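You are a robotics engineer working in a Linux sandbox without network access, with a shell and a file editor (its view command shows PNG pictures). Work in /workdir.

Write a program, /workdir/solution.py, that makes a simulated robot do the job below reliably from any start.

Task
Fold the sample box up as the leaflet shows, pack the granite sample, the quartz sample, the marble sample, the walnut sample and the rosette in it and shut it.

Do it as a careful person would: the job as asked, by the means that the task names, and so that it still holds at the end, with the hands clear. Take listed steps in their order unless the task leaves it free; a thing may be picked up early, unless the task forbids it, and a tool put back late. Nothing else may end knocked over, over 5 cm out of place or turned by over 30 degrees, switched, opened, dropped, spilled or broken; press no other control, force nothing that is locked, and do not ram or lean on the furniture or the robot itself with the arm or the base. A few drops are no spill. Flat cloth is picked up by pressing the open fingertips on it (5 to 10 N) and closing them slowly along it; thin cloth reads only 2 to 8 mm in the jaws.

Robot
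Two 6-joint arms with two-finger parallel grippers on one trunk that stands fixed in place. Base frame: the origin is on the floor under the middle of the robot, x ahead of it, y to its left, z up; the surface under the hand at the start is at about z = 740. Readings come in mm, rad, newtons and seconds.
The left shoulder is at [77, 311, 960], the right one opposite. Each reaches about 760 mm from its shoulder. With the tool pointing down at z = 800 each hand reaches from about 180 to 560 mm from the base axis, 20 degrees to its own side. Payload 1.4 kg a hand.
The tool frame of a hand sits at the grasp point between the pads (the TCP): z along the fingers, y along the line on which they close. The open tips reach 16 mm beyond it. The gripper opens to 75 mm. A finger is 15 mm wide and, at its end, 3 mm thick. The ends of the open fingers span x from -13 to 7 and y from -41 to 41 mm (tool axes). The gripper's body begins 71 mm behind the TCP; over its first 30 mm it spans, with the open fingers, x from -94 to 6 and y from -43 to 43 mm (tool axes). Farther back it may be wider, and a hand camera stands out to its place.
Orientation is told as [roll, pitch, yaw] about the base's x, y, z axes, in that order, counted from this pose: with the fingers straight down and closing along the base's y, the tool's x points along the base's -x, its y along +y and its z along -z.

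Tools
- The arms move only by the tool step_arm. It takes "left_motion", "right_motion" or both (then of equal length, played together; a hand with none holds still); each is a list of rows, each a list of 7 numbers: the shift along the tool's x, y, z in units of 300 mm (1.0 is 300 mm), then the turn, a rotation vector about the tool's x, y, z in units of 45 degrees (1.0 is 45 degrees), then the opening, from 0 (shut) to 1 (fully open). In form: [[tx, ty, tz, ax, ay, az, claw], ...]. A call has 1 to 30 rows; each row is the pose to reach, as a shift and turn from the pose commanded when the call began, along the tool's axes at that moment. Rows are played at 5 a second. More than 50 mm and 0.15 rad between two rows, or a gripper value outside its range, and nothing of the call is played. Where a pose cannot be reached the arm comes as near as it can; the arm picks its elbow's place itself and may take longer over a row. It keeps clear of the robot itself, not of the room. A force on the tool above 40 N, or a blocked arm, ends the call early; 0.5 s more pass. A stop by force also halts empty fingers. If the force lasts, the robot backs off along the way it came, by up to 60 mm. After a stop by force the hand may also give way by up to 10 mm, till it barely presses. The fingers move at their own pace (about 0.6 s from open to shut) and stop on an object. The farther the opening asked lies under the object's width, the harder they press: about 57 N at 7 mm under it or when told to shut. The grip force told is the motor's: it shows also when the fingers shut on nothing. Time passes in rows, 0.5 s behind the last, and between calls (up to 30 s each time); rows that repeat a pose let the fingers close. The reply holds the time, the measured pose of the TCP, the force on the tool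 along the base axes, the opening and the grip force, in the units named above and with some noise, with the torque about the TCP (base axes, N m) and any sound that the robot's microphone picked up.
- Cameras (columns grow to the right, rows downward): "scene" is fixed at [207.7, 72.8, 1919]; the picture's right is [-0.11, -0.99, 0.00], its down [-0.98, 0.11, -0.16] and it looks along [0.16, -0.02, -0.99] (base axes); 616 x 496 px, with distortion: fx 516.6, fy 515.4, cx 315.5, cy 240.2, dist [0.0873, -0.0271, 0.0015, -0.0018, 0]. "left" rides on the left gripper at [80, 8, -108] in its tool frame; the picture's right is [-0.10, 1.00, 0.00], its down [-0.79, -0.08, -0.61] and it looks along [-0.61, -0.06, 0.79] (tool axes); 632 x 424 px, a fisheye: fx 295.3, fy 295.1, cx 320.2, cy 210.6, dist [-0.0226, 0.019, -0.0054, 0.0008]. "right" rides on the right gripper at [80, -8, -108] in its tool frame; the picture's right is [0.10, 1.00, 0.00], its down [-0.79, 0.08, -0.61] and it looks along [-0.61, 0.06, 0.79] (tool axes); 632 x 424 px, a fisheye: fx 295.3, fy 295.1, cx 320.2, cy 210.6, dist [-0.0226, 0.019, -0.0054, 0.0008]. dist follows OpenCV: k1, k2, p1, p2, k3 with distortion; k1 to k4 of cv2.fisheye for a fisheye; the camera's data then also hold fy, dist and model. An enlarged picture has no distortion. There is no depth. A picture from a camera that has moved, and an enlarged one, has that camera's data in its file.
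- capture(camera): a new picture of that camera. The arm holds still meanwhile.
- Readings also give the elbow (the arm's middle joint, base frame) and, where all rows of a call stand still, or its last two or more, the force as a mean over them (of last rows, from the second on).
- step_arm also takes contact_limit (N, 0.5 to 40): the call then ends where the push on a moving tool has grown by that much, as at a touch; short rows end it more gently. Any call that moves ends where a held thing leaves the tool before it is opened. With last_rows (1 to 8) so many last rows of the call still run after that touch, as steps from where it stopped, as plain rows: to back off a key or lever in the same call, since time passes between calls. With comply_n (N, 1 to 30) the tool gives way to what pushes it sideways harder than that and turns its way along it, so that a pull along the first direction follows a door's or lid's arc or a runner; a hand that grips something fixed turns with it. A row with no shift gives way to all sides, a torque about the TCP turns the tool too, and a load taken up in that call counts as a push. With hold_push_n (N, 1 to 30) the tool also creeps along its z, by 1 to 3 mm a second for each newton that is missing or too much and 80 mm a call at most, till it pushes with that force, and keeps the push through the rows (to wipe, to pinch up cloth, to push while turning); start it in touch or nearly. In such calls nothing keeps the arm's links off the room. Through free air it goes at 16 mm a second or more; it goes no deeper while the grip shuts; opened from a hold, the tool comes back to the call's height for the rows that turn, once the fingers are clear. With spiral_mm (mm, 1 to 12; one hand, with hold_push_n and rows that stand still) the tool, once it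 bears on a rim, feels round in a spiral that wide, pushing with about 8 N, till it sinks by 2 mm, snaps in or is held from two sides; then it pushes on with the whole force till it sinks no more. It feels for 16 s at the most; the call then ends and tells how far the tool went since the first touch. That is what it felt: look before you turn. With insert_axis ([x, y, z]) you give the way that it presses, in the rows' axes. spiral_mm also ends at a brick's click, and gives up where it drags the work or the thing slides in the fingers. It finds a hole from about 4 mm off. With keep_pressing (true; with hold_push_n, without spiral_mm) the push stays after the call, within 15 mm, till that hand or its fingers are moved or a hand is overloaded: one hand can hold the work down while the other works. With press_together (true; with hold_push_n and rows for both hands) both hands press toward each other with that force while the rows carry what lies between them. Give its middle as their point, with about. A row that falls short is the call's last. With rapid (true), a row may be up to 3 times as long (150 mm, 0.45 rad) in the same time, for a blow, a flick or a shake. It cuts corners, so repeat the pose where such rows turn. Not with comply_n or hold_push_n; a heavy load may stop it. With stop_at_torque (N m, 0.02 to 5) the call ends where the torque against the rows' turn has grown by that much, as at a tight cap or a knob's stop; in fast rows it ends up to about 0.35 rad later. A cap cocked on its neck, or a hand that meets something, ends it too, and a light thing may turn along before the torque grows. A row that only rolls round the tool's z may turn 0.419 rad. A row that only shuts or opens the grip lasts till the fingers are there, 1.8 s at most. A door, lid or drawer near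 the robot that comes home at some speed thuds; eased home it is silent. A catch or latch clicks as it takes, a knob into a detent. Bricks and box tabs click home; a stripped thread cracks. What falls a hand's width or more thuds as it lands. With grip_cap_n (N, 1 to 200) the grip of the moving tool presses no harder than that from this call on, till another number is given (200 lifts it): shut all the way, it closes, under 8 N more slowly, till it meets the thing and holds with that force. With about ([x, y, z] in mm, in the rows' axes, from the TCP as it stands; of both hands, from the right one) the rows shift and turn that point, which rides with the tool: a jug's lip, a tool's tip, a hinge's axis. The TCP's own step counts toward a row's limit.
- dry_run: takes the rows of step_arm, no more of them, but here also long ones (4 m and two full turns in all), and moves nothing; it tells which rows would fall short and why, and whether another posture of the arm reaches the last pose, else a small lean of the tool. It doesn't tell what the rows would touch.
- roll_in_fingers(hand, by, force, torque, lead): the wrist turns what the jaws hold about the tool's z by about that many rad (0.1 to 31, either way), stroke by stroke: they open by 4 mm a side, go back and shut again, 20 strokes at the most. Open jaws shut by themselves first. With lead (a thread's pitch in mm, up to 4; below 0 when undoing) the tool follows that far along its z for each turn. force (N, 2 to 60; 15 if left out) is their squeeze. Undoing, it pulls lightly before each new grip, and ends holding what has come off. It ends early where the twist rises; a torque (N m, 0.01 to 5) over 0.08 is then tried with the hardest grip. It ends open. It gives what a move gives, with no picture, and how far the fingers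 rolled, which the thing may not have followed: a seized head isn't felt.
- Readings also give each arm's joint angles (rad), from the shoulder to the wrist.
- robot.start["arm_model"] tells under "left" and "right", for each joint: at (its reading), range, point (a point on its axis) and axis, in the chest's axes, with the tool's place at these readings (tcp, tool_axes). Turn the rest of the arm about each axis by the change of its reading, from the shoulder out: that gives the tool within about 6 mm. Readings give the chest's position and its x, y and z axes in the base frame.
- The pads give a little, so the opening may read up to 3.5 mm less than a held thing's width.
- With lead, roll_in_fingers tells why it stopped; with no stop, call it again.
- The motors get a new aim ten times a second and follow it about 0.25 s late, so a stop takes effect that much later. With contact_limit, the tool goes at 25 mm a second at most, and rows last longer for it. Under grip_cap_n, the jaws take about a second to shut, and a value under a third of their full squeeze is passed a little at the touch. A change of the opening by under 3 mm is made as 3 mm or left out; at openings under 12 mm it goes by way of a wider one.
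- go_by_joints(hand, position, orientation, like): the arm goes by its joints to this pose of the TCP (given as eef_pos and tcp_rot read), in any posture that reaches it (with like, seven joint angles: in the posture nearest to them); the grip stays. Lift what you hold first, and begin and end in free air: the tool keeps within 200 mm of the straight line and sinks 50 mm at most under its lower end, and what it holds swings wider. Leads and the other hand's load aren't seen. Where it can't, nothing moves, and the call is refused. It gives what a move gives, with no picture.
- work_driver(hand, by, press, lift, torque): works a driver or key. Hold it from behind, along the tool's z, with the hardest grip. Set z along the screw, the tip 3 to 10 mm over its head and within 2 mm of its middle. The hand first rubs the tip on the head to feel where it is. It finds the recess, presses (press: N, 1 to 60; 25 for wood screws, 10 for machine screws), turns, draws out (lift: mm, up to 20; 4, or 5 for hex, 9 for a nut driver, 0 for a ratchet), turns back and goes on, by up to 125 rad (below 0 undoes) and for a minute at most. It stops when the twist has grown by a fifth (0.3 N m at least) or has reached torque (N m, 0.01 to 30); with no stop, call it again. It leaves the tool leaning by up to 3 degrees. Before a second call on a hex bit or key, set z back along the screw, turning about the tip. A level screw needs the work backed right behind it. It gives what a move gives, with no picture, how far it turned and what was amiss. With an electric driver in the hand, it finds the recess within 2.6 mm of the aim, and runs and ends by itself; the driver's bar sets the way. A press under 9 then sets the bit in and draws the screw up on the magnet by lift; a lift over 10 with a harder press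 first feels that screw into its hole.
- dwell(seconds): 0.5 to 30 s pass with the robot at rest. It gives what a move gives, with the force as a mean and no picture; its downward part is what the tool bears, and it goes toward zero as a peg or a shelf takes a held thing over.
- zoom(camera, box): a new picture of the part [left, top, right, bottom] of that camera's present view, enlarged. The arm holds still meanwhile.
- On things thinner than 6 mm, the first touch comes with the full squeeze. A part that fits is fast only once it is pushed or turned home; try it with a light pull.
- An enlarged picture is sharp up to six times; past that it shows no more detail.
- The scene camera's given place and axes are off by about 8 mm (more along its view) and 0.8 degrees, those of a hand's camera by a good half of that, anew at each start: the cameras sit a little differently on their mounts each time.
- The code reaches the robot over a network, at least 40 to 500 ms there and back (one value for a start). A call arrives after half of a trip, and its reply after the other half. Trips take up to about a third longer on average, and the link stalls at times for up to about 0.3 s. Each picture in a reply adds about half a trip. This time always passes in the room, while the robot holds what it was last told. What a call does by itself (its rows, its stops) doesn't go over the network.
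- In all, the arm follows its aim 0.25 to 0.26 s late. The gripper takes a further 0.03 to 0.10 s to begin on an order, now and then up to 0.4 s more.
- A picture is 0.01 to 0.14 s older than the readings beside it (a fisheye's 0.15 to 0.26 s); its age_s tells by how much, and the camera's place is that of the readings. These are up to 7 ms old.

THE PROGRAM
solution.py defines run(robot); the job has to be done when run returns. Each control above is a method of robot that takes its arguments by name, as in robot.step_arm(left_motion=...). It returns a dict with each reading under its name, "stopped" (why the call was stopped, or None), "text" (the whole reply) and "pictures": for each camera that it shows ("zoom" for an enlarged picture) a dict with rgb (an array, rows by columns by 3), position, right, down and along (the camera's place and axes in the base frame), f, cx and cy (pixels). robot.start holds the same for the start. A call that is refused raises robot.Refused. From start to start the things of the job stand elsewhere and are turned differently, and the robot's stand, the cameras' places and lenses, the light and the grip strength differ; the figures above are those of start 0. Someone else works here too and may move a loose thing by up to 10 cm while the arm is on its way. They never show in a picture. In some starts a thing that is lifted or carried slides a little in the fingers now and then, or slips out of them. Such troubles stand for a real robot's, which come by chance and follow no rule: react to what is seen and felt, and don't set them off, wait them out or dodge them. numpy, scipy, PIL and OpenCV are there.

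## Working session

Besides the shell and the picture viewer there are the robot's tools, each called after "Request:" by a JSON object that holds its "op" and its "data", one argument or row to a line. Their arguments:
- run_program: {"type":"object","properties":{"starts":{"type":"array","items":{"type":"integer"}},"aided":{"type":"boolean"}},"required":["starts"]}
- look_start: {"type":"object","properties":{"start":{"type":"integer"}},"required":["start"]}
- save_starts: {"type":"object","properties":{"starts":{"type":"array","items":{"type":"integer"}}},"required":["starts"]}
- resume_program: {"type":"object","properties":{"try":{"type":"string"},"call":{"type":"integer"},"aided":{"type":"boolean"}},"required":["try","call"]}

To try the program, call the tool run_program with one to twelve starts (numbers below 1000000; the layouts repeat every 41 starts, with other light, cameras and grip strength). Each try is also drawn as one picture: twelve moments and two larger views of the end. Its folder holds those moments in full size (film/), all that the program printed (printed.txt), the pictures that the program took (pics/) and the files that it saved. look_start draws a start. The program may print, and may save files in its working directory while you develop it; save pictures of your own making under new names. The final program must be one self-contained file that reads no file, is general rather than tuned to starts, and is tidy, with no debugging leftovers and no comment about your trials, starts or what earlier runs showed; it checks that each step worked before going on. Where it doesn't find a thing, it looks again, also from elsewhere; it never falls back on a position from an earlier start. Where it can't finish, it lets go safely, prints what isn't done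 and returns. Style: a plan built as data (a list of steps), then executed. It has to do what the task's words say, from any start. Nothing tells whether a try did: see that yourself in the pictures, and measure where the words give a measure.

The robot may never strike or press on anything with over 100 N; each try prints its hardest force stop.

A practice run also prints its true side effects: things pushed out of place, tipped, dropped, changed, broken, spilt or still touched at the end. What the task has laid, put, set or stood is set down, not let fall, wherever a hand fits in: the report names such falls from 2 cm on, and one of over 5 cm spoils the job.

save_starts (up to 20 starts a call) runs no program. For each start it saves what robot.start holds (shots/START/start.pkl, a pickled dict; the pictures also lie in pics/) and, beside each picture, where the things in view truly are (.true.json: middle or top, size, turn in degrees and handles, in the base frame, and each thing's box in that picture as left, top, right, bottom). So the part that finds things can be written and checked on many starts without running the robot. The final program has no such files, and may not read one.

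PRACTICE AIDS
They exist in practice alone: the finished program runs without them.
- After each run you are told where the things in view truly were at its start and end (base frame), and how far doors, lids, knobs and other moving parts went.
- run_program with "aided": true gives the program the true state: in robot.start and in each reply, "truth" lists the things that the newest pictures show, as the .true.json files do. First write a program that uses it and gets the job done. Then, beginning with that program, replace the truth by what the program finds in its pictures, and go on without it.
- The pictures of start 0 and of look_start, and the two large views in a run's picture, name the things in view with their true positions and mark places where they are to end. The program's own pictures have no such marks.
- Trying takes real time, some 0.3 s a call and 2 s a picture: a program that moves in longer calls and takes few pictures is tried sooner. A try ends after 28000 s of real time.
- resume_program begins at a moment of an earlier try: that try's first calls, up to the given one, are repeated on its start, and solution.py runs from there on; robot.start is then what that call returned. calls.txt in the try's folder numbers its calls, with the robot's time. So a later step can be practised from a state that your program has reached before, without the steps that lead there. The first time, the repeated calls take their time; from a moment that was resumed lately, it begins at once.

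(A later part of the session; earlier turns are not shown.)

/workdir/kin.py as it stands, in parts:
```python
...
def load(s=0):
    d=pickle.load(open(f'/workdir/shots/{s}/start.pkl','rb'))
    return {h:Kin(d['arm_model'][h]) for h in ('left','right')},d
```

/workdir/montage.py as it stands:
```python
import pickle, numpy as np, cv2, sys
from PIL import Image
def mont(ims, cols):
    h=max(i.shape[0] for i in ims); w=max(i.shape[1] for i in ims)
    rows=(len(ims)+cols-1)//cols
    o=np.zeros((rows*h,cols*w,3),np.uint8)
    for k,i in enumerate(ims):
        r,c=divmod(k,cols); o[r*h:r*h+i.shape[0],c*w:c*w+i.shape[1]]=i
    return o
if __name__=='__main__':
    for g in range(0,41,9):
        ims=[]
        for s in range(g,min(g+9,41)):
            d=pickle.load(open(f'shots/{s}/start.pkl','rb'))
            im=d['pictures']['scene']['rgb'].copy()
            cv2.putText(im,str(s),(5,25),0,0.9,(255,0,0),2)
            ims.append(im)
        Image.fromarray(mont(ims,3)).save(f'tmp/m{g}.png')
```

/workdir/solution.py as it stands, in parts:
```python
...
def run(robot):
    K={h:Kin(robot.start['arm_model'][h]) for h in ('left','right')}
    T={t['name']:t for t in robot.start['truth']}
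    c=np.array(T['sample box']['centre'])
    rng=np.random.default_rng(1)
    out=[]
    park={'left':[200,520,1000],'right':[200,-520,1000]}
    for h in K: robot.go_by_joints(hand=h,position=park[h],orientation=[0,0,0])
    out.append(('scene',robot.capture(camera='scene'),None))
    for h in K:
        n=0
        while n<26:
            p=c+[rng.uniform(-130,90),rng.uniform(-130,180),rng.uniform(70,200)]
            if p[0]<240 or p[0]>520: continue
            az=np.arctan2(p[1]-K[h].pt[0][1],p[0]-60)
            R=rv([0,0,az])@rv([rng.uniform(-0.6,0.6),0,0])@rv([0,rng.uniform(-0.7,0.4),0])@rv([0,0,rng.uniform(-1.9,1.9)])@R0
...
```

```bash
cd /workdir; mkdir -p src state; cat > src/a_base.py <<'EOF'
import numpy as np
import cv2
from scipy import ndimage
from scipy.optimize import least_squares
from scipy.spatial.transform import Rotation

HANDS = ("left", "right")
TABLE_Z = 740.0
UP = np.array([0.0, 0.0, 1.0])
TOOL_DOWN = np.diag([-1.0, 1.0, -1.0])
JOINTS = [0, 1, 3, 4, 5, 6]


class Trouble(Exception):
    """A step did not work."""


# ---------------------------------------------------------------- geometry

def vec(*v):
    return np.array(v, float)


def unit(v):
    v = np.asarray(v, float)
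    return v / np.linalg.norm(v, axis=-1, keepdims=True)


def rot(v):
    """Rotation matrix of a rotation vector."""
    return cv2.Rodrigues(np.asarray(v, float))[0]


def log_rot(R):
    return Rotation.from_matrix(R).as_rotvec()


def rx(deg):
    return rot([np.radians(deg), 0, 0])


def ry(deg):
    return rot([0, np.radians(deg), 0])


def rz(deg):
    return rot([0, 0, np.radians(deg)])


def wrap(deg, period=360.0):
    return (deg + period / 2) % period - period / 2


class Pose:
    """A place and a set of axes; `a @ b` chains poses, `a @ points` maps points."""

    def __init__(self, p=(0, 0, 0), R=None):
        self.p = np.array(p, float)
        self.R = np.eye(3) if R is None else np.array(R, float)

    def __matmul__(self, other):
        if isinstance(other, Pose):
            return Pose(self.R @ other.p + self.p, self.R @ other.R)
        return np.asarray(other, float) @ self.R.T + self.p

    def inv(self):
        return Pose(-self.R.T @ self.p, self.R.T)

    def shifted(self, d):
        return Pose(self.p + d, self.R)

    def towards(self, other, t):
        return Pose(self.p + t * (other.p - self.p), rot(t * log_rot(other.R @ self.R.T)) @ self.R)

    def yaw(self):
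        return np.degrees(np.arctan2(self.R[1, 0], self.R[0, 0]))


def turn_about(point, R):
    point = np.asarray(point, float)
    return Pose(point - R @ point, R)


# -------------------------------------------------------------- kinematics

class Chain:
    """The arm as robot.start["arm_model"] describes it."""

    LINK_MASS = (1.47, 0.98, 0.47, 0.40, 0.70)

    def __init__(self, model, chest):
        self.at = np.array(model["at"])[JOINTS]
        self.range = np.array(model["range"])[JOINTS]
        self.points = np.array(model["point"])[JOINTS] + chest
        self.axes = unit(np.array(model["axis"])[JOINTS])
        self.cross = [np.cross(np.eye(3), a) for a in self.axes]
        self.tool = Pose(np.array(model["tcp"]) + chest, Rotation.from_matrix(np.array(model["tool_axes"]).T).as_matrix())

    def links(self, q):
        """The tool's pose, and a point and the axis of each joint."""
        R, t = np.eye(3), np.zeros(3)
        points, axes = np.empty((6, 3)), np.empty((6, 3))
        for i, K in enumerate(self.cross):
            points[i], axes[i] = R @ self.points[i] + t, R @ self.axes[i]
            a = q[i] - self.at[i]
            R = R @ (np.eye(3) + np.sin(a) * K + (1 - np.cos(a)) * K @ K)
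            t = points[i] - R @ self.points[i]
        return Pose(t, R) @ self.tool, points, axes

    def fk(self, q):
        return self.links(q)[0]

    def jacobian(self, q):
        tool, points, axes = self.links(q)
        return np.r_[np.cross(axes, tool.p - points).T, axes.T]

    def ik(self, goal, q):
        """Joint angles for a pose, and by how much (about mm) they miss it."""
        q = np.array(q, float)
        for _ in range(40):
            tool, points, axes = self.links(q)
            e = np.r_[(goal.p - tool.p) / 200, log_rot(goal.R @ tool.R.T)]
            J = np.r_[np.cross(axes, tool.p - points).T / 200, axes.T]
            dq = np.linalg.solve(J.T @ J + 1e-3 * np.eye(6), J.T @ e)
            new = np.clip(q + dq * min(1.0, 0.5 / (np.abs(dq).max() + 1e-9)), self.range[:, 0], self.range[:, 1])
            if np.abs(new - q).max() < 1e-4:
                break
            q = new
        return q, 200 * np.abs(e).max()

    def weight_torque(self, q):
        tool, P, A = self.links(q)
        middles = np.r_[(P[1:5] + P[2:6]) / 2, [tool @ (-40, 0, -90)]]
        pull = np.outer(self.LINK_MASS, -9.81e-3 * UP)
        return np.array([0.0] + [A[i] @ np.cross(middles[i - 1:] - P[i], pull[i - 1:]).sum(0) for i in range(1, 6)])
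EOF
cat > src/b_arm.py <<'EOF'


# ------------------------------------------------------------------ motion

FRICTION_LAG = vec(0.003, 0.0062, 0.004, 0.003, 0.004, 0.003)    # rad that a joint trails its aim
STIFFNESS = vec(80, 80, 80, 10, 10, 10)                          # N m per rad
SAG = np.radians(vec(0, 0.035, 0.04, 0.35, 0.1, 0))              # rad per N m of the arm's weight
OPEN_MM = 75.0


class Arm:
    """One arm. Poses are true ones: the readings corrected by the calibration."""

    def __init__(self, name, start):
        self.name = name
        self.chain = Chain(start["arm_model"][name], vec(*start["chest position"]))
        self.offset = np.zeros(6)
        self.q = self.chain.at.copy()
        self.read(start)
        picture = start["pictures"][name]
        self.mount_told = self.told.inv() @ camera_pose(picture)
        self.mount = self.mount_told
        self.gap = OPEN_MM
        self.aim_at_reading()

    def read(self, reply):
        n = self.name
        self.told = Pose(reply[n + "_eef_pos"], Rotation.from_euler("xyz", reply[n + "_tcp_rot"]).as_matrix() @ TOOL_DOWN)
        self.q = self.chain.ik(self.told, np.array(reply[n + "_joint angles"])[JOINTS])[0]
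        self.width = reply[n + "_gripper_width"]
        self.force = np.array(reply.get(n + "_mean force", reply[n + "_wrist_force"]))

    def aim_at_reading(self):
        self.aim = self.told
        self.q_goal = self.q.copy()
        self.lead = np.zeros(6)
        self.push = np.zeros(3)

    def bend(self, q):
        return self.offset + SAG * self.chain.weight_torque(q)

    def pose_at(self, q):
        return self.chain.fk(q + self.bend(q))

    @property
    def pose(self):
        return self.pose_at(self.q)

    @property
    def goal(self):
        return self.pose_at(self.q_goal)

    def solve(self, goal, q=None):
        """Joint readings at which the tool truly has this pose, and the miss."""
        if q is None:
            d = goal.p - self.chain.points[0]
            q = vec(np.arctan2(d[1], d[0]) * self.chain.axes[0, 2], 0.6, 1.2, 0.6, 1.57, 0)
            q = self.chain.ik(goal, q)[0]
        for _ in range(2):
            bend = self.bend(q)
            q, miss = self.chain.ik(goal, q + bend)
            q = q - bend
        return q, miss

    def slack(self, q):
        """How far (rad) the nearest joint is from its stop."""
        return min((q - self.chain.range[:, 0]).min(), (self.chain.range[:, 1] - q).min())

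    def next_aim(self, goal, push):
        """The pose to command so that the tool gets to `goal` and pushes with `push` (N)."""
        q = self.solve(goal, self.q_goal)[0]
        self.lead = np.clip(self.lead + 3 * (q - self.q_goal), -FRICTION_LAG, FRICTION_LAG)
        self.q_goal, self.push = q, np.array(push, float)
        wind = self.chain.jacobian(q)[:3].T @ self.push / 1000 / STIFFNESS
        return self.chain.fk(np.clip(q + self.lead + wind, self.chain.range[:, 0] + 0.003, self.chain.range[:, 1] - 0.003))


class To:
    """A waypoint: pose, opening (mm) and push (N); what is left out stays as it was."""

    def __init__(self, pose=None, gap=None, push=None, speed=150.0, rows=1):
        self.pose, self.gap, self.push, self.speed, self.rows = pose, gap, push, speed, rows


class Body:
    """Both arms and the cameras."""

    def __init__(self, robot):
        self.robot = robot
        self.arms = {h: Arm(h, robot.start) for h in HANDS}
        self.reply = robot.start

    def take(self, reply):
        self.reply = reply
        for arm in self.arms.values():
            arm.read(reply)
        return reply

    def rows_of(self, arm, way):
        pose, gap, push, rows = arm.goal, arm.gap, arm.push, []
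        for to in way:
            to = To(to) if isinstance(to, Pose) else to
            end = pose if to.pose is None else to.pose
            end_gap = gap if to.gap is None else to.gap
            end_push = push if to.push is None else np.array(to.push, float)
            travel = max(np.linalg.norm(end.p - pose.p), np.linalg.norm(end_push - push) * 4)
            turn = np.linalg.norm(log_rot(end.R @ pose.R.T))
            n = int(np.ceil(max(to.rows, travel / (to.speed / 5), turn / min(0.12, to.speed / 600)) - 1e-6))
            for t in np.arange(1, n + 1) / n:
                rows.append((pose.towards(end, t), gap + t * (end_gap - gap), push + t * (end_push - push)))
            pose, gap, push = end, end_gap, end_push
        return rows

    def move(self, ways, **options):
        """Plays waypoints, {hand: [waypoint, ...]}; returns why it was stopped, or None."""
        rows = {h: self.rows_of(self.arms[h], way) for h, way in ways.items()}
        count = max(len(r) for r in rows.values())
        for first in range(0, count, 30):
            motion = {}
            for h, all_rows in rows.items():
                arm = self.arms[h]
                origin, motion[h + "_motion"] = arm.aim.inv(), []
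                for i in range(first, min(first + 30, count)):
                    pose, arm.gap, push = all_rows[min(i, len(all_rows) - 1)]
                    arm.aim = arm.next_aim(pose, push)
                    d = origin @ arm.aim
                    motion[h + "_motion"].append([*(d.p / 300), *(log_rot(d.R) / (np.pi / 4)), arm.gap / OPEN_MM])
            stopped = self.take(self.robot.step_arm(**motion, **options))["stopped"]
            if stopped:
                for h in rows:
                    self.arms[h].aim_at_reading()
                return stopped
        return None

    def jump(self, hand, pose):
        """Goes by the joints through free air."""
        arm = self.arms[hand]
        q = arm.solve(pose)[0]
        aim = arm.chain.fk(q)
        self.take(self.robot.go_by_joints(hand=hand, position=aim.p.tolist(),
                                          orientation=Rotation.from_matrix(aim.R @ TOOL_DOWN).as_euler("xyz").tolist()))
        arm.aim_at_reading()
        arm.aim, arm.q_goal = aim, q

    def look(self, hand):
        """A picture of a hand's camera, placed by the calibration."""
        arm = self.arms[hand]
        self.shot = self.robot.capture(camera=hand)
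        return View(self.shot["pictures"][hand], arm.pose @ arm.mount)
EOF
cat > src/c_view.py <<'EOF'


# ----------------------------------------------------------------- cameras

def camera_pose(picture):
    R = np.c_[picture["right"], picture["down"], picture["along"]]
    return Pose(picture["position"], Rotation.from_matrix(R).as_matrix())


class View:
    """A picture with its lens and the place of its camera."""

    def __init__(self, picture, pose=None):
        self.rgb = np.asarray(picture["rgb"])
        self.pose = camera_pose(picture) if pose is None else pose
        self.focal = vec(picture["f"], picture.get("fy", picture["f"]))
        self.centre = vec(picture["cx"], picture["cy"])
        self.model, self.dist = picture.get("model"), picture.get("dist")

    def project(self, points, pose=None):
        c = (pose or self.pose).inv() @ points
        x, y, z, k = c[..., 0], c[..., 1], c[..., 2], self.dist
        if self.model == "fisheye":
            r = np.hypot(x, y) + 1e-9
            a = np.arctan2(r, z)
            s = a * (1 + a ** 2 * (k[0] + a ** 2 * (k[1] + a ** 2 * (k[2] + a ** 2 * k[3])))) / r
            u, v = np.where(a < 1.06, x * s, -9), y * s
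        else:
            z = np.maximum(z, 1e-3)
            u, v = np.clip(x / z, -1.5, 1.5), np.clip(y / z, -1.5, 1.5)
            if self.model == "radial":
                r2 = u * u + v * v
                s = 1 + r2 * (k[0] + r2 * (k[1] + r2 * k[4]))
                u, v = u * s + 2 * k[2] * u * v + k[3] * (r2 + 2 * u * u), v * s + k[2] * (r2 + 2 * v * v) + 2 * k[3] * u * v
        return np.stack([u, v], -1) * self.focal + self.centre


def sample(image, uv, outside=0):
    """Bilinear values of an image at pixel places of any shape."""
    uv = np.asarray(uv, np.float32)
    flat = uv.reshape(1, -1, 2) if uv.ndim != 3 else uv
    out = cv2.remap(image, flat, None, cv2.INTER_LINEAR, borderMode=cv2.BORDER_CONSTANT, borderValue=outside)
    return out.reshape(uv.shape[:-1] + image.shape[2:])


# --------------------------------------------------------------- the blank

CARD = 3.0
HALF_OUTLINE = [
    (36.5, -188.6), (37.7, -191.5), (68.9, -191.5), (70.7, -188.6), (90.7, -188.6), (94.2, -133.8), (97.6, -133.6),
    (97.4, -79.3), (100.2, -79.3), (100.2, -138), (135.8, -138), (145.8, -118), (146, -79.2), (147.8, -79.2),
    (147.8, 79.2), (146, 79.2), (145.8, 118), (135.8, 138), (100.2, 138), (100.2, 79.2), (97.2, 79.2), (97, 134),
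    (93, 134), (92.9, 140), (100.8, 141.7), (110.7, 148.4), (119, 157.9), (127.9, 171.5), (135.3, 187.5),
    (135.3, 263.7), (93.2, 279.7), (93, 287), (87.7, 287), (75.7, 330)]
OUTLINE = np.array(HALF_OUTLINE + [(-x, y) for x, y in HALF_OUTLINE[::-1]])
SLOTS = [np.array([(s * 34.7, -77.4), (s * 34.7, -72.5), (s * 71.9, -72.5), (s * 71.9, -77.4)])[::s] for s in (1, -1)]


def edge_points(polygons, step=5.0, shortest=8.0):
    """Points along the sides of anticlockwise polygons, with their outward normals."""
    points, normals = [], []
    for polygon in polygons:
        for a, b in zip(polygon, np.roll(polygon, -1, 0)):
            length = np.linalg.norm(b - a)
            if length >= shortest:
                n = max(1, int((length - 4) / step))
                d = (b - a) / length
                points.append(a + np.outer(2 + (np.arange(n) + 0.5) / n * (length - 4), d))
                normals.append(np.tile([d[1], -d[0]], (n, 1)))
    return np.concatenate(points), np.concatenate(normals)


def dark_mask(view):
    """Where the picture shows the black grippers (or anything else as dark)."""
    value = cv2.GaussianBlur(view.rgb.max(2), (0, 0), 1)
    mask = cv2.morphologyEx((value < 0.45 * np.percentile(value, 90)).astype(np.uint8), cv2.MORPH_OPEN, np.ones((5, 5)))
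    return cv2.dilate(mask, np.ones((9, 9))).astype(np.float32)


def find_edges(image, blocked, uv, normal, reach):
    """The steepest fall of brightness along each normal: its distance and whether there is one."""
    blur = max(0.7, reach / 12)
    steps = np.arange(-reach - 1, reach + 1.01, 0.5)
    line = uv[:, None] + steps[None, :, None] * normal[:, None]
    value = sample(cv2.GaussianBlur(image, (0, 0), blur), line)
    bad = sample(blocked, line, 1) > 0.01
    fall = np.where(bad[:, 1:-1], 0, value[:, :-2] - value[:, 2:])
    i = np.clip(fall.argmax(1), 1, fall.shape[1] - 2)
    a, b, c = (fall[np.arange(len(i)), i + k] for k in (-1, 0, 1))
    distance = steps[1:-1][i] + 0.5 * np.clip(0.5 * (a - c) / (a - 2 * b + c - 1e-6), -1, 1)
    return distance, (b > 5.6 / blur) & (a > 0) & (c > 0) & ~bad[:, len(steps) // 2]


def nudge(pose, x):
    return pose @ Pose(x[:3], rot(x[3:6]))


def fit_blank(view, blank, reaches=(30, 20, 12, 8, 5, 3, 3)):
    """The camera's pose relative to the flat blank, its information matrix and the count of agreeing edge points."""
    flat, normals = edge_points([OUTLINE] + SLOTS)
    slit = (np.abs(np.abs(flat[:, 0]) - 98.5) < 2.5) & (np.abs(flat[:, 1]) < 139) & (np.abs(normals[:, 0]) > 0.9)
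    narrow = slit | ((np.abs(flat[:, 1] + 75) < 4) & (np.abs(flat[:, 0]) < 73))
    points = np.c_[flat, np.full(len(flat), CARD)]
    normals = np.c_[normals, np.zeros(len(flat))]
    blue, blocked = view.rgb[..., 2].astype(np.float32), dark_mask(view)
    camera = blank.inv() @ view.pose
    for reach in reaches:
        uv = view.project(points, camera)
        along = unit(view.project(points + np.cross(UP, normals), camera) - uv + 1e-9)
        n = np.c_[along[:, 1], -along[:, 0]]
        n *= np.sign(((view.project(points + normals, camera) - uv) * n).sum(1))[:, None]
        distance, found = find_edges(blue, blocked, uv, n, reach)
        found &= ~narrow | (reach <= 4)
        J = np.stack([((view.project(points, nudge(camera, e)) - uv) * n).sum(1) / e.sum()
                      for e in np.diag([0.1] * 3 + [1e-3] * 3)], 1)
        J[~found] = 0
        x = np.zeros(6)
        for k in range(8):
            weight = found / (1 + ((distance - J @ x) / max(0.4, reach / 4 / (1 + k / 3))) ** 2) ** 2
            H = (J.T * weight) @ J + np.diag([1e-3] * 3 + [1e2] * 3)
            x = np.linalg.solve(H, (J.T * weight) @ distance)
        camera = nudge(camera, x)
    return camera, H, int((weight > 0.5).sum())


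# ------------------------------------------------------------- calibration

def calibrate(arms, shots, blank):
    """Fits joint offsets, camera mounts and the blank's pose to shots (hand, q, camera in the blank, information)."""
    fixed = []
    for hand, q, seen, H in shots:
        spread = 0.3 ** 2 * np.linalg.inv(H) + np.diag([0.5 ** 2] * 3 + [np.radians(0.12) ** 2] * 3)
        fixed.append((q + SAG * arms[hand].chain.weight_torque(q), np.linalg.cholesky(np.linalg.inv(spread)).T))
    prior = np.r_[np.tile(np.r_[np.radians([0.8, 0.6, 0.6, 1.5, 1.5, 1.5]), [4.0] * 3, np.radians([0.5] * 3)], 2), 50, 50, 0.3, 0.3]

    def unpack(x):
        x = x * prior
        mounts = {h: nudge(arms[h].mount_told, x[12 * i + 6:12 * i + 12]) for i, h in enumerate(HANDS)}
        return {h: x[12 * i:12 * i + 6] for i, h in enumerate(HANDS)}, mounts, nudge(blank, [*x[24:27], 0, 0, x[27]])

    def misses(x):
        offsets, mounts, place = unpack(x)
        out = []
        for (hand, _, seen, _), (q, weight) in zip(shots, fixed):
            d = (place @ seen).inv() @ arms[hand].chain.fk(q + offsets[hand]) @ mounts[hand]
            out.append(weight @ np.r_[d.p, log_rot(d.R)])
        return np.r_[np.concatenate(out), x]

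    best = least_squares(misses, np.zeros(28), loss="soft_l1", f_scale=2.0, max_nfev=12)
    offsets, mounts, place = unpack(best.x)
    for h in HANDS:
        arms[h].offset, arms[h].mount = offsets[h], mounts[h]
    return place, np.linalg.norm(best.fun[:-28].reshape(-1, 6), axis=1)
EOF
cat > src/dev.py <<'EOF'


# ---- development helpers
import pickle, os, time
np.set_printoptions(precision=1, suppress=True, linewidth=200)
SHORT = {'right side': 'RS', 'left side': 'LS', 'right front ear': 'RFE', 'left front ear': 'LFE', 'right back ear': 'RBE', 'left back ear': 'LBE',
         'front wall': 'FW', 'wall top': 'WT', 'inner wall': 'IW', 'back wall': 'BW', 'lid': 'LID', 'lid flap': 'FLAP', 'right lid wing': 'RW', 'left lid wing': 'LW'}
def truth_box(reply):
    for t in reply.get('truth', []):
        if t['name'] == 'sample box':
            return Pose([*t['centre'][:2], TABLE_Z], rz(t['yaw']))
def truth_line(reply):
    o = []
    for t in reply.get('truth', []):
        n = t['name'][11:]
        if t['name'] == 'sample box': o.insert(0, 'box %s y%d t%s' % ([int(c) for c in t['centre']], t['yaw'], t['tilt']))
        elif n in SHORT and abs(t['now']) > 0.6: o.append('%s=%.0f' % (SHORT[n], t['now']))
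    return ' '.join(o)
def save_state(name, body, **more):
    pickle.dump(({h: {k: (v.__dict__ if isinstance(v, (Pose, Chain)) else v, type(v).__name__) for k, v in a.__dict__.items()} for h, a in body.arms.items()},
                 {k: (v.__dict__ if isinstance(v, Pose) else v, type(v).__name__) for k, v in more.items()}), open('/workdir/state/' + name + '.pkl', 'wb'))
def load_state(name, robot):
    arms, more = pickle.load(open('/workdir/state/' + name + '.pkl', 'rb'))
    def back(v, t):
        if t in ('Pose', 'Chain'):
            o = object.__new__({'Pose': Pose, 'Chain': Chain}[t]); o.__dict__.update(v); return o
        return v
    body = object.__new__(Body); body.robot = robot; body.arms = {}
    for h, d in arms.items():
        a = object.__new__(Arm); a.__dict__.update({k: back(*v) for k, v in d.items()}); body.arms[h] = a
    return body, {k: back(*v) for k, v in more.items()}
def tool(at, down=(0, 0, -1), cam=None, close=None, point=(0, 0, 16)):
    z = unit(down)
    if cam is not None:
        x = unit(np.asarray(cam, float) - z * np.dot(cam, z)); y = np.cross(z, x)
    else:
        y = unit(np.asarray(close, float) - z * np.dot(close, z)); x = np.cross(y, z)
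    R = np.c_[x, y, z]
    return Pose(np.asarray(at, float) - R @ point, R)
PARK = {'left': Pose((230, 470, 960), TOOL_DOWN), 'right': Pose((230, -470, 960), TOOL_DOWN)}
def dev_calibrate(body, blank):
    shots = []
    for h in HANDS: body.jump(h, PARK[h])
    for h in HANDS:
        arm = body.arms[h]
        c = blank.p
        az = np.degrees(np.arctan2(c[1] - arm.chain.points[0][1], c[0] - 60))
        for roll, pitch, spin, dist in ((0, -5, 0, 300), (25, -20, 80, 260), (-20, 10, 95, 300), (-25, -10, 30, 230), (25, -10, -30, 230), (20, 10, -95, 300), (-25, -20, -80, 260), (0, -30, 0, 280)):
            R = rz(az) @ rx(roll) @ ry(pitch) @ rz(spin) @ TOOL_DOWN
            best = None
            for k in range(8):
                d = R @ unit([-0.45, 0, 0.89])
                cam = c - d * dist - rz(az) @ vec(20 * k, 0, 0)
                P = Pose(cam - R @ vec(80, 0, -108), R)
                P.p[2] = max(P.p[2], 830)
                q, miss = arm.solve(P)
                if miss < 1 and arm.slack(q) > 0.05: best = P; break
            if best is None: continue
            body.jump(h, best); body.take(body.robot.dwell(seconds=0.5))
            seen, H, n = fit_blank(body.look(h), blank)
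            if n > 60: shots.append((h, arm.q.copy(), seen, H))
        body.jump(h, PARK[h])
    place, miss = calibrate(body.arms, shots, blank)
    print('cal', len(shots), miss, place.p, place.yaw())
    return place
EOF
cat > mk.sh <<'EOF'
#!/bin/bash
cd /workdir; cat src/[a-z]_*.py src/dev.py "$1" > solution.py; python3 -c "import solution"
EOF
chmod +x mk.sh; mkdir -p exp; cat > exp/e1.py <<'EOF'
def run(robot):
    body = Body(robot)
    t=time.process_time()
    B = dev_calibrate(body, truth_box(robot.start))
    print(time.process_time()-t)
    for h,a in body.arms.items(): print(h, np.degrees(a.offset), (a.mount_told.inv()@a.mount).p)
    save_state('s%d' % round(truth_box(robot.start).p[0]), body, B=B)
EOF
./mk.sh exp/e1.py
```

```text
(no output)
```

Request:
{"op": "run_program", "data": {
  "starts": [39],
  "aided": true
}}

```text
start 39: the program crashed; ended at 45 s after 46 calls; force stops 0; side effects: none; picture: runs/008_start39/film.png
truly, at the start (base frame, mm): sample box middle [420.0, -113.0, 741.0], turned -165.0 degrees; granite sample middle [377.0, 186.0, 750.0], turned 70.0 degrees; sample box inside top [420.0, -114.0, 743.0], turned -165.0 degrees; quartz sample middle [477.0, 130.0, 750.0], turned -102.0 degrees; marble sample middle [259.0, 308.0, 750.0], turned 135.0 degrees; walnut sample middle [607.0, 226.0, 749.0], turned -94.0 degrees; rosette middle [506.0, 245.0, 750.0], turned -142.0 degrees; sample box right front ear middle [275.0, -39.0, 741.0], turned to -0.0 degrees (shut 90.0, open 0.0); sample box inner wall middle [378.0, 47.0, 741.0], turned to -0.0 degrees (shut 90.0, open 0.0); sample box right side middle [301.0, -143.0, 741.0], turned to 0.0 degrees (shut 90.0, open 0.0); sample box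 front wall middle [393.0, -9.0, 741.0], turned to -0.0 degrees (shut 90.0, open 0.0); sample box wall top middle [386.0, 19.0, 741.0], turned to -0.0 degrees (shut 90.0, open 0.0); sample box left front ear middle [511.0, 22.0, 741.0], turned to -0.0 degrees (shut 90.0, open 0.0); sample box right back ear middle [328.0, -246.0, 741.0], turned to 0.0 degrees (shut 90.0, open 0.0); sample box back wall middle [447.0, -216.0, 741.0], turned to -0.0 degrees (shut 90.0, open 0.0); sample box left side middle [538.0, -82.0, 741.0], turned to 0.0 degrees (shut 90.0, open 0.0)
truly, at the end (base frame, mm): sample box middle [420.0, -113.0, 741.0], turned -165.0 degrees; granite sample middle [377.0, 186.0, 750.0], turned 70.0 degrees; sample box inside top [420.0, -114.0, 743.0], turned -165.0 degrees; quartz sample middle [477.0, 130.0, 750.0], turned -102.0 degrees; marble sample middle [259.0, 308.0, 750.0], turned 135.0 degrees; walnut sample middle [607.0, 226.0, 749.0], turned -94.0 degrees; rosette middle [506.0, 245.0, 750.0], turned -142.0 degrees; sample box right lid wing middle [365.0, -346.0, 741.0], turned to 0.0 degrees (shut 90.0, open 0.0); sample box right back ear middle [328.0, -246.0, 741.0], turned to 0.0 degrees (shut 90.0, open 0.0); sample box lid flap middle [497.0, -409.0, 741.0], turned to 0.0 degrees (shut 90.0, open 0.0); sample box lid middle [472.0, -315.0, 741.0], turned to 0.0 degrees (shut 90.0, open 0.0); sample box back wall middle [447.0, -216.0, 741.0], turned to -0.0 degrees (shut 90.0, open 0.0); sample box right side middle [301.0, -143.0, 741.0], turned to 0.0 degrees (shut 90.0, open 0.0); sample box left lid wing middle [581.0, -290.0, 741.0], turned to 0.0 degrees (shut 90.0, open 0.0)
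truly, parts that move: sample box right front ear turns from 90 (shut) to 0 (open) degrees: -0 at the start, -0 to -0 on the way, -0 at the end; sample box inner wall turns from 90 (shut) to 0 (open) degrees: -0 at the start, -0 to -0 on the way, -0 at the end; sample box right side turns from 90 (shut) to 0 (open) degrees: 0 at the start, 0 to 0 on the way, 0 at the end; sample box front wall turns from 90 (shut) to 0 (open) degrees: -0 at the start, -0 to -0 on the way, -0 at the end; sample box wall top turns from 90 (shut) to 0 (open) degrees: -0 at the start, -0 to -0 on the way, -0 at the end; sample box left front ear turns from 90 (shut) to 0 (open) degrees: -0 at the start, -0 to -0 on the way, -0 at the end; sample box right back ear turns from 90 (shut) to 0 (open) degrees: 0 at the start, 0 to 0 on the way, 0 at the end; sample box back wall turns from 90 (shut) to 0 (open) degrees: -0 at the start, -0 to -0 on the way, -0 at the end
cal 14 [ 4.9  2.5 10.8  1.2  2.   1.8  2.7  2.7  3.   3.7  2.8  4.1  2.3  1.6] [ 418.3 -110.8  740. ] -165.23094452828954
1.6610500480000001
left [-0.3  0.3 -0.8  1.7  1.  -0.6] [ 0.   4.1 -7.1]
right [-0.4 -0.4  0.3 -0.4 -1.3 -0.7] [3.4 1.2 2.4]
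Traceback (most recent call last):
  File "solution.py", line 509, in run
    save_state('s%d' % round(truth_box(robot.start).p[0]), body, B=B)
    ~~~~~~~~~~^^^^^^^^^^^^^^^^^^^^^^^^^^^^^^^^^^^^^^^^^^^^^^^^^^^^^^^
  File "solution.py", line 457, in save_state
    pickle.dump(({h: {k: (v.__dict__ if isinstance(v, (Pose, Chain)) else v, type(v).__name__) for k, v in a.__dict__.items()} for h, a in body.arms.items()},
    ~~~~~~~~~~~^^^^^^^^^^^^^^^^^^^^^^^^^^^^^^^^^^^^^^^^^^^^^^^^^^^^^^^^^^^^^^^^^^^^^^^^^^^^^^^^^^^^^^^^^^^^^^^^^^^^^^^^^^^^^^^^^^^^^^^^^^^^^^^^^^^^^^^^^^^^^^^
_pickle.PicklingError: Can't pickle <class '<run_path>.Pose'>: import of module '<run_path>' failed
```

```bash
cd /workdir; python3 - <<'EOF'
s=open('src/dev.py').read()
a=s.index('def save_state'); b=s.index('def tool(')
s=s[:a]+'''class Counter:
    def __init__(self, robot, n=0):
        self._r, self.n, self.start, self.Refused = robot, n, robot.start, robot.Refused
    def __getattr__(self, name):
        def call(**kw):
            try:
                r = getattr(self._r, name)(**kw)
            finally:
                self.n += 1
            self.last = r
            return r
        return call
class _P(pickle.Pickler):
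    def persistent_id(self, o):
        if isinstance(o, Counter): return 'robot'
        if (isinstance(o, type) or callable(o)) and globals().get(getattr(o, '__name__', '')) is o and getattr(o, '__module__', '') == __name__: return o.__name__
def save_state(robot, note, *things):
    _P(open('state_%d.pkl' % robot.n, 'wb')).dump(things)
    print('[state %d] %s' % (robot.n, note))
def load_state(robot, run, call):
    robot = Counter(robot, call)
    class U(pickle.Unpickler):
        def persistent_load(self, i): return robot if i == 'robot' else globals()[i]
    return (robot,) + U(open('/workdir/runs/%s/state_%d.pkl' % (run, call), 'rb')).load()
def snap(body, B, note='', size=330, at=(0, 0, 20), cam='scene'):
    v = View(body.robot.start['pictures']['scene']) if not hasattr(body, 'scene') else body.scene
    u = v.project(B @ vec(*at)); w = size * v.focal[0] / np.linalg.norm(B.p - v.pose.p) / 2
    r = body.robot.zoom(camera='scene', box=[float(np.clip(c, 0, m)) for c, m in zip((u[0] - w, u[1] - w * .8, u[0] + w, u[1] + w * .8), (616, 496, 616, 496))])
    print('#%d %s: %s' % (body.robot.n, note, truth_line(r)))
    return r
def tip(body, B, h, point=(0, 0, 16)):
    a = body.arms[h]
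    return '%s tip %s goal %s F %s w %.1f' % (h[0], B.inv() @ (a.pose @ point), B.inv() @ (a.goal @ point), B.R.T @ a.force, a.width)
'''+s[b:]
open('src/dev.py','w').write(s)
EOF
cat > exp/e1.py <<'EOF'
def run(robot):
    robot = Counter(robot)
    body = Body(robot)
    body.scene = View(robot.start['pictures']['scene'])
    B = dev_calibrate(body, truth_box(robot.start))
    save_state(robot, 'calibrated', body, B)
    L, R = body.arms['left'], body.arms['right']
    # stiffness and height test on the floor
    for h, cam in (('left', (-0.5, 1, 0)), ('right', (-1, -0.5, 0))):
        P = lambda z: B @ tool((0, 0, z), cam=B.R.T @ cam)
        body.jump(h, P(90))
        body.move({h: [To(gap=0), To(P(20))]}); print(tip(body, B, h))
        for z in (10, 6, 4, 2, 0, -3, -6, -10, -15, -20):
            body.move({h: [To(P(z), rows=2), To(rows=2)]}); print(z, tip(body, B, h))
        body.move({h: [To(P(100))]}); body.jump(h, PARK[h])
EOF
./mk.sh exp/e1.py
```

```text
(no output)
```

Request:
{"op": "run_program", "data": {
  "starts": [39],
  "aided": true
}}

```text
start 39: the program ran to its end; ended at 88 s after 74 calls; force stops 0; side effects: none; picture: runs/009_start39/film.png
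truly, at the start (base frame, mm): sample box middle [420.0, -113.0, 741.0], turned -165.0 degrees; granite sample middle [377.0, 186.0, 750.0], turned 70.0 degrees; sample box inside top [420.0, -114.0, 743.0], turned -165.0 degrees; quartz sample middle [477.0, 130.0, 750.0], turned -102.0 degrees; marble sample middle [259.0, 308.0, 750.0], turned 135.0 degrees; walnut sample middle [607.0, 226.0, 749.0], turned -94.0 degrees; rosette middle [506.0, 245.0, 750.0], turned -142.0 degrees; sample box right front ear middle [275.0, -39.0, 741.0], turned to -0.0 degrees (shut 90.0, open 0.0); sample box inner wall middle [378.0, 47.0, 741.0], turned to -0.0 degrees (shut 90.0, open 0.0); sample box right side middle [301.0, -143.0, 741.0], turned to 0.0 degrees (shut 90.0, open 0.0); sample box front wall middle [393.0, -9.0, 741.0], turned to -0.0 degrees (shut 90.0, open 0.0); sample box wall top middle [386.0, 19.0, 741.0], turned to -0.0 degrees (shut 90.0, open 0.0); sample box left front ear middle [511.0, 22.0, 741.0], turned to -0.0 degrees (shut 90.0, open 0.0); sample box right back ear middle [328.0, -246.0, 741.0], turned to 0.0 degrees (shut 90.0, open 0.0); sample box back wall middle [447.0, -216.0, 741.0], turned to -0.0 degrees (shut 90.0, open 0.0); sample box left side middle [538.0, -82.0, 741.0], turned to 0.0 degrees (shut 90.0, open 0.0)
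truly, at the end (base frame, mm): sample box middle [420.0, -113.0, 742.0], turned -165.0 degrees; granite sample middle [377.0, 186.0, 750.0], turned 70.0 degrees; sample box inside top [420.0, -114.0, 743.0], turned -165.0 degrees; quartz sample middle [477.0, 130.0, 750.0], turned -102.0 degrees; marble sample middle [259.0, 308.0, 750.0], turned 135.0 degrees; walnut sample middle [607.0, 226.0, 749.0], turned -94.0 degrees; rosette middle [506.0, 245.0, 750.0], turned -142.0 degrees; sample box right lid wing middle [365.0, -346.0, 741.0], turned to 0.0 degrees (shut 90.0, open 0.0); sample box right back ear middle [328.0, -246.0, 742.0], turned to 0.0 degrees (shut 90.0, open 0.0); sample box lid flap middle [497.0, -409.0, 741.0], turned to 0.0 degrees (shut 90.0, open 0.0); sample box lid middle [472.0, -315.0, 741.0], turned to 0.0 degrees (shut 90.0, open 0.0); sample box back wall middle [447.0, -216.0, 741.0], turned to -0.0 degrees (shut 90.0, open 0.0); sample box right side middle [301.0, -143.0, 742.0], turned to 0.0 degrees (shut 90.0, open 0.0); sample box left lid wing middle [581.0, -290.0, 741.0], turned to 0.0 degrees (shut 90.0, open 0.0)
truly, parts that move: sample box right front ear turns from 90 (shut) to 0 (open) degrees: -0 at the start, -0 to -0 on the way, 0 at the end; sample box inner wall turns from 90 (shut) to 0 (open) degrees: -0 at the start, -0 to -0 on the way, 0 at the end; sample box right side turns from 90 (shut) to 0 (open) degrees: 0 at the start, 0 to 0 on the way, 0 at the end; sample box front wall turns from 90 (shut) to 0 (open) degrees: -0 at the start, -0 to -0 on the way, 0 at the end; sample box wall top turns from 90 (shut) to 0 (open) degrees: -0 at the start, -0 to -0 on the way, -0 at the end; sample box left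 front ear turns from 90 (shut) to 0 (open) degrees: -0 at the start, -0 to -0 on the way, 0 at the end; sample box right back ear turns from 90 (shut) to 0 (open) degrees: 0 at the start, 0 to 0 on the way, 0 at the end; sample box back wall turns from 90 (shut) to 0 (open) degrees: -0 at the start, -0 to -0 on the way, -0 at the end
cal 14 [ 5.7  2.6 11.2  0.8  2.1  2.2  2.8  0.9  2.6  3.2  2.5  3.6  2.3  2.5] [ 418.2 -111.2  740. ] -165.28799924258712
[state 46] calibrated
l tip [ 22.9 -49.   11.6] goal [ 22.1 -46.8  14.8] F [ 1.6 -2.1  1.5] w 0.0
10 l tip [ 21.8 -45.3   4.6] goal [ 21.7 -46.1   5.8] F [ 0.2 -0.3 -0.5] w 0.0
6 l tip [ 21.4 -43.4   2.4] goal [ 21.6 -45.8   2.2] F [ 0.2 -0.3  0.7] w 0.0
4 l tip [ 22.1 -44.9   1.9] goal [ 21.6 -45.7   0.4] F [-0.4  0.2  1.3] w 0.0
2 l tip [ 22.2 -44.7   1.8] goal [ 21.5 -45.6  -1.4] F [-1.   1.9  2.2] w 0.0
0 l tip [ 21.5 -44.3   1.8] goal [ 21.5 -45.5  -3.2] F [-1.6  3.8  2.1] w 0.0
-3 l tip [ 21.9 -44.1   1.6] goal [ 21.4 -45.3  -6. ] F [-1.   2.8  3.4] w 0.0
-6 l tip [ 21.6 -43.9   1.4] goal [ 21.3 -45.2  -8.7] F [ 2.2 -4.1  3.5] w 0.0
-10 l tip [ 21.3 -44.8   0.9] goal [ 21.3 -45.  -12.3] F [ 1.8 -1.6  4.4] w 0.0
-15 l tip [ 21.4 -44.4   0.7] goal [ 21.2 -44.9 -16.9] F [-0.  -0.4  6.2] w 0.0
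-20 l tip [ 21.3 -44.5   0.4] goal [ 21.1 -44.7 -21.4] F [ 1.5 -2.7  7.4] w 0.0
r tip [-1.2 -2.6 20.7] goal [-0. -0. 20.] F [-6.3 -0.9 -0.8] w 0.0
10 r tip [-1.1 -1.2 10.3] goal [-0. -0. 10.] F [-0.3  0.3  1.2] w 0.0
6 r tip [-0.2 -1.2  5.6] goal [0. 0. 6.] F [0.8 0.3 1.2] w 0.0
4 r tip [ 0.2 -0.6  4.1] goal [-0. -0.  4.] F [-0.5 -0.5  0.6] w 0.0
2 r tip [ 1.1 -0.8  1.7] goal [-0. -0.  2.] F [-0.9 -0.2  1.6] w 0.0
0 r tip [ 1.  -0.6  1.6] goal [-0. -0.  0.] F [-0.9 -1.   1.8] w 0.0
-3 r tip [ 1.  -0.9  1.4] goal [ 0.  0. -3.] F [1.2 0.3 3.6] w 0.0
-6 r tip [ 0.9 -0.8  1.2] goal [ 0.  0. -6.] F [4.6 0.9 4.7] w 0.0
-10 r tip [ 0.8 -0.4  1. ] goal [  0.   0. -10.] F [ 3.6 -0.   6.4] w 0.0
-15 r tip [ 0.6 -0.6  1. ] goal [  0.   0. -15.] F [ 1.2 -0.4  8.2] w 0.0
-20 r tip [ 0.8 -0.5  0.5] goal [  0.   0. -20.] F [ 2.2 -0.2 10.7] w 0.0
```

```bash
cd /workdir; python3 - <<'EOF'
s=open('src/b_arm.py').read()
s=s.replace("""        q = self.solve(goal, self.q_goal)[0]
""","""        q, miss = self.solve(goal, self.q_goal)
        if miss > 3:
            print('MISS', self.name, round(miss), goal.p, q)
""")
s=s.replace("""        q = arm.solve(pose)[0]
        aim""","""        q, miss = arm.solve(pose)
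        if miss > 3:
            print('MISS jump', hand, round(miss), pose.p, q)
        aim""")
open('src/b_arm.py','w').write(s)
EOF
cat > exp/e2.py <<'EOF'
def run(robot):
    robot, body, B = load_state(robot, '009_start39', 46)
    hold = lambda z: B @ tool((-40, -40, z), down=B.R.T @ (0.35, -0.35, -1), cam=B.R.T @ (-1, 1, 0))
    body.jump('left', hold(90)); body.move({'left': [To(gap=0), To(hold(10)), To(hold(2), push=(0, 0, -10))]})
    print(tip(body, B, 'left'))
    P = lambda x, z: B @ tool((x, 20, z), cam=(0, 1, 0))
    body.jump('right', P(160, 90)); body.move({'right': [To(gap=0), To(P(160, 10)), To(P(160, -1), speed=50), To(P(151, -1), speed=30)]})
    print(tip(body, B, 'right'))
    def arc(a, n=4.0, r=51.3):
        d = vec(np.cos(np.radians(a)), 0, np.sin(np.radians(a)))
        return To(P(96.5 + r * d[0] + 3, r * d[2] - 0.5), push=B.R @ (-n * d), speed=40)
    body.move({'right': [arc(0), To(rows=2)]}); print(tip(body, B, 'right')); snap(body, B, 'pushed')
    save_state(robot, 'pushed', body, B)
    for a in (10, 20, 30, 45):
        body.move({'right': [arc(a - 5), arc(a), To(rows=2)]}); print(tip(body, B, 'right')); snap(body, B, a)
    body.move({'right': [To(P(165, 36), push=(0, 0, 0), speed=50)]}); snap(body, B, 'let go')
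    robot.dwell(seconds=5); snap(body, B, 'later')
    save_state(robot, 'let go', body, B)
EOF
./mk.sh exp/e2.py
```

```text
(no output)
```

Request:
{"op": "resume_program", "data": {
  "try": "009_start39",
  "call": 46,
  "aided": true
}}

```text
start 39: the program ran to its end; ended at 68 s after 18 calls; force stops 0; side effects: sample box is still touched; picture: runs/010_start39/film.png
truly, at the start (base frame, mm): sample box middle [420.0, -113.0, 741.0], turned -165.0 degrees; granite sample middle [377.0, 186.0, 750.0], turned 70.0 degrees; sample box inside top [420.0, -114.0, 743.0], turned -165.0 degrees; quartz sample middle [477.0, 130.0, 750.0], turned -102.0 degrees; marble sample middle [259.0, 308.0, 750.0], turned 135.0 degrees; walnut sample middle [607.0, 226.0, 749.0], turned -94.0 degrees; rosette middle [506.0, 245.0, 750.0], turned -142.0 degrees; sample box right front ear middle [275.0, -39.0, 741.0], turned to -0.0 degrees (shut 90.0, open 0.0); sample box inner wall middle [378.0, 47.0, 741.0], turned to -0.0 degrees (shut 90.0, open 0.0); sample box right side middle [301.0, -143.0, 741.0], turned to 0.0 degrees (shut 90.0, open 0.0); sample box front wall middle [393.0, -9.0, 741.0], turned to -0.0 degrees (shut 90.0, open 0.0); sample box wall top middle [386.0, 19.0, 741.0], turned to -0.0 degrees (shut 90.0, open 0.0); sample box left front ear middle [511.0, 22.0, 741.0], turned to -0.0 degrees (shut 90.0, open 0.0); sample box right back ear middle [328.0, -246.0, 741.0], turned to 0.0 degrees (shut 90.0, open 0.0); sample box back wall middle [447.0, -216.0, 741.0], turned to -0.0 degrees (shut 90.0, open 0.0); sample box left side middle [538.0, -82.0, 741.0], turned to 0.0 degrees (shut 90.0, open 0.0)
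truly, at the end (base frame, mm): sample box middle [421.0, -113.0, 741.0], turned -165.0 degrees; granite sample middle [377.0, 186.0, 750.0], turned 70.0 degrees; sample box inside top [421.0, -114.0, 743.0], turned -165.0 degrees; quartz sample middle [477.0, 130.0, 750.0], turned -102.0 degrees; marble sample middle [259.0, 308.0, 750.0], turned 135.0 degrees; walnut sample middle [607.0, 226.0, 749.0], turned -94.0 degrees; rosette middle [506.0, 245.0, 750.0], turned -142.0 degrees; sample box right side middle [303.0, -144.0, 742.0], turned to 0.4 degrees (shut 90.0, open 0.0); sample box front wall middle [393.0, -9.0, 742.0], turned to 0.0 degrees (shut 90.0, open 0.0); sample box wall top middle [386.0, 19.0, 742.0], turned to -0.0 degrees (shut 90.0, open 0.0); sample box left side middle [539.0, -81.0, 742.0], turned to 0.0 degrees (shut 90.0, open 0.0); sample box left front ear middle [511.0, 23.0, 742.0], turned to 0.0 degrees (shut 90.0, open 0.0); sample box right back ear middle [330.0, -247.0, 742.0], turned to 0.0 degrees (shut 90.0, open 0.0); sample box inner wall middle [379.0, 47.0, 742.0], turned to -0.0 degrees (shut 90.0, open 0.0); sample box right front ear middle [275.0, -40.0, 742.0], turned to 0.0 degrees (shut 90.0, open 0.0); sample box back wall middle [448.0, -216.0, 741.0], turned to 0.0 degrees (shut 90.0, open 0.0)
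truly, parts that move: sample box right front ear turns from 90 (shut) to 0 (open) degrees: -0 at the start, -0 to -0 on the way, 0 at the end; sample box inner wall turns from 90 (shut) to 0 (open) degrees: -0 at the start, -0 to -0 on the way, -0 at the end; sample box right side turns from 90 (shut) to 0 (open) degrees: 0 at the start, 0 to 5.4 on the way, 0.4 at the end; sample box front wall turns from 90 (shut) to 0 (open) degrees: -0 at the start, -0 to -0 on the way, 0 at the end; sample box wall top turns from 90 (shut) to 0 (open) degrees: -0 at the start, -0 to -0 on the way, -0 at the end; sample box left front ear turns from 90 (shut) to 0 (open) degrees: -0 at the start, -0 to -0 on the way, 0 at the end; sample box right back ear turns from 90 (shut) to 0 (open) degrees: 0 at the start, 0 to 0 on the way, 0 at the end; sample box back wall turns from 90 (shut) to 0 (open) degrees: -0 at the start, -0 to -0 on the way, 0 at the end
l tip [-36.5 -46.8   1.3] goal [-40. -40.   2.] F [ 2.6 -1.7 12. ] w 0.0
r tip [160.1  19.1  -0.8] goal [151.  20.  -1.] F [ 5.8 -0.2  4. ] w 0.0
r tip [147.1  20.2  -0.3] goal [150.8  20.   -0.5] F [ 3.9 -1.2  0.6] w 0.0
#52 pushed: box [421, -113, 741] y-165 t0
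[state 52] pushed
r tip [146.5  20.    4.7] goal [150.   20.    8.4] F [ 2.8  1.  -3.7] w 0.0
#54 10: box [421, -113, 741] y-165 t0 RS=5
r tip [122.9  10.6  20.5] goal [147.7  20.   17. ] F [-0.2 -1.  -0.9] w 0.0
#56 20: box [421, -113, 741] y-165 t0
r tip [118.   11.6  26.9] goal [144.   20.   25.1] F [ 0.5 -0.2 -1.5] w 0.0
#58 30: box [421, -113, 741] y-165 t0
r tip [115.6  13.5  36.7] goal [135.8  20.   35.8] F [ 1.6  0.1 -1.5] w 0.0
#60 45: box [421, -113, 741] y-165 t0
#62 let go: box [421, -113, 741] y-165 t0
#64 later: box [421, -113, 741] y-165 t0
[state 64] let go
```

```bash
cd /workdir; cat > show.py <<'EOF'
import sys,glob,os
from montage import *
run=glob.glob(f'runs/{sys.argv[1]}*')[0]; cols=int(sys.argv[2]); scale=float(sys.argv[3])
if len(sys.argv)>4 and sys.argv[4].isdigit(): fs=[glob.glob(f'{run}/pics/{int(n):03d}_*.png')[0] for n in sys.argv[4:]]
else: fs=sorted(glob.glob(f'{run}/'+(sys.argv[4] if len(sys.argv)>4 else 'pics/*zoom.png')))
ims=[]
for f in fs:
    im=cv2.resize(np.array(Image.open(f).convert('RGB')),None,fx=scale,fy=scale,interpolation=cv2.INTER_AREA)
    cv2.putText(im,os.path.basename(f)[:-4],(3,16),0,0.55,(255,0,0),2); ims.append(im)
Image.fromarray(mont(ims,cols)).save('tmp/a.png'); print(len(ims))
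EOF
ls runs/010_start39/pics | tr '\n' ' '; cat runs/010_start39/calls.txt | tail -3; python3 show.py 010 3 0.8
```

```text
063_zoom.json 063_zoom.png 065_zoom.json 065_zoom.png 067_zoom.json 067_zoom.png 069_zoom.json 069_zoom.png 072_zoom.json 072_zoom.png 074_zoom.json 074_zoom.png 077_zoom.json 077_zoom.png 62 62.5 s zoom
63 68.2 s dwell
64 68.3 s zoom
7
```

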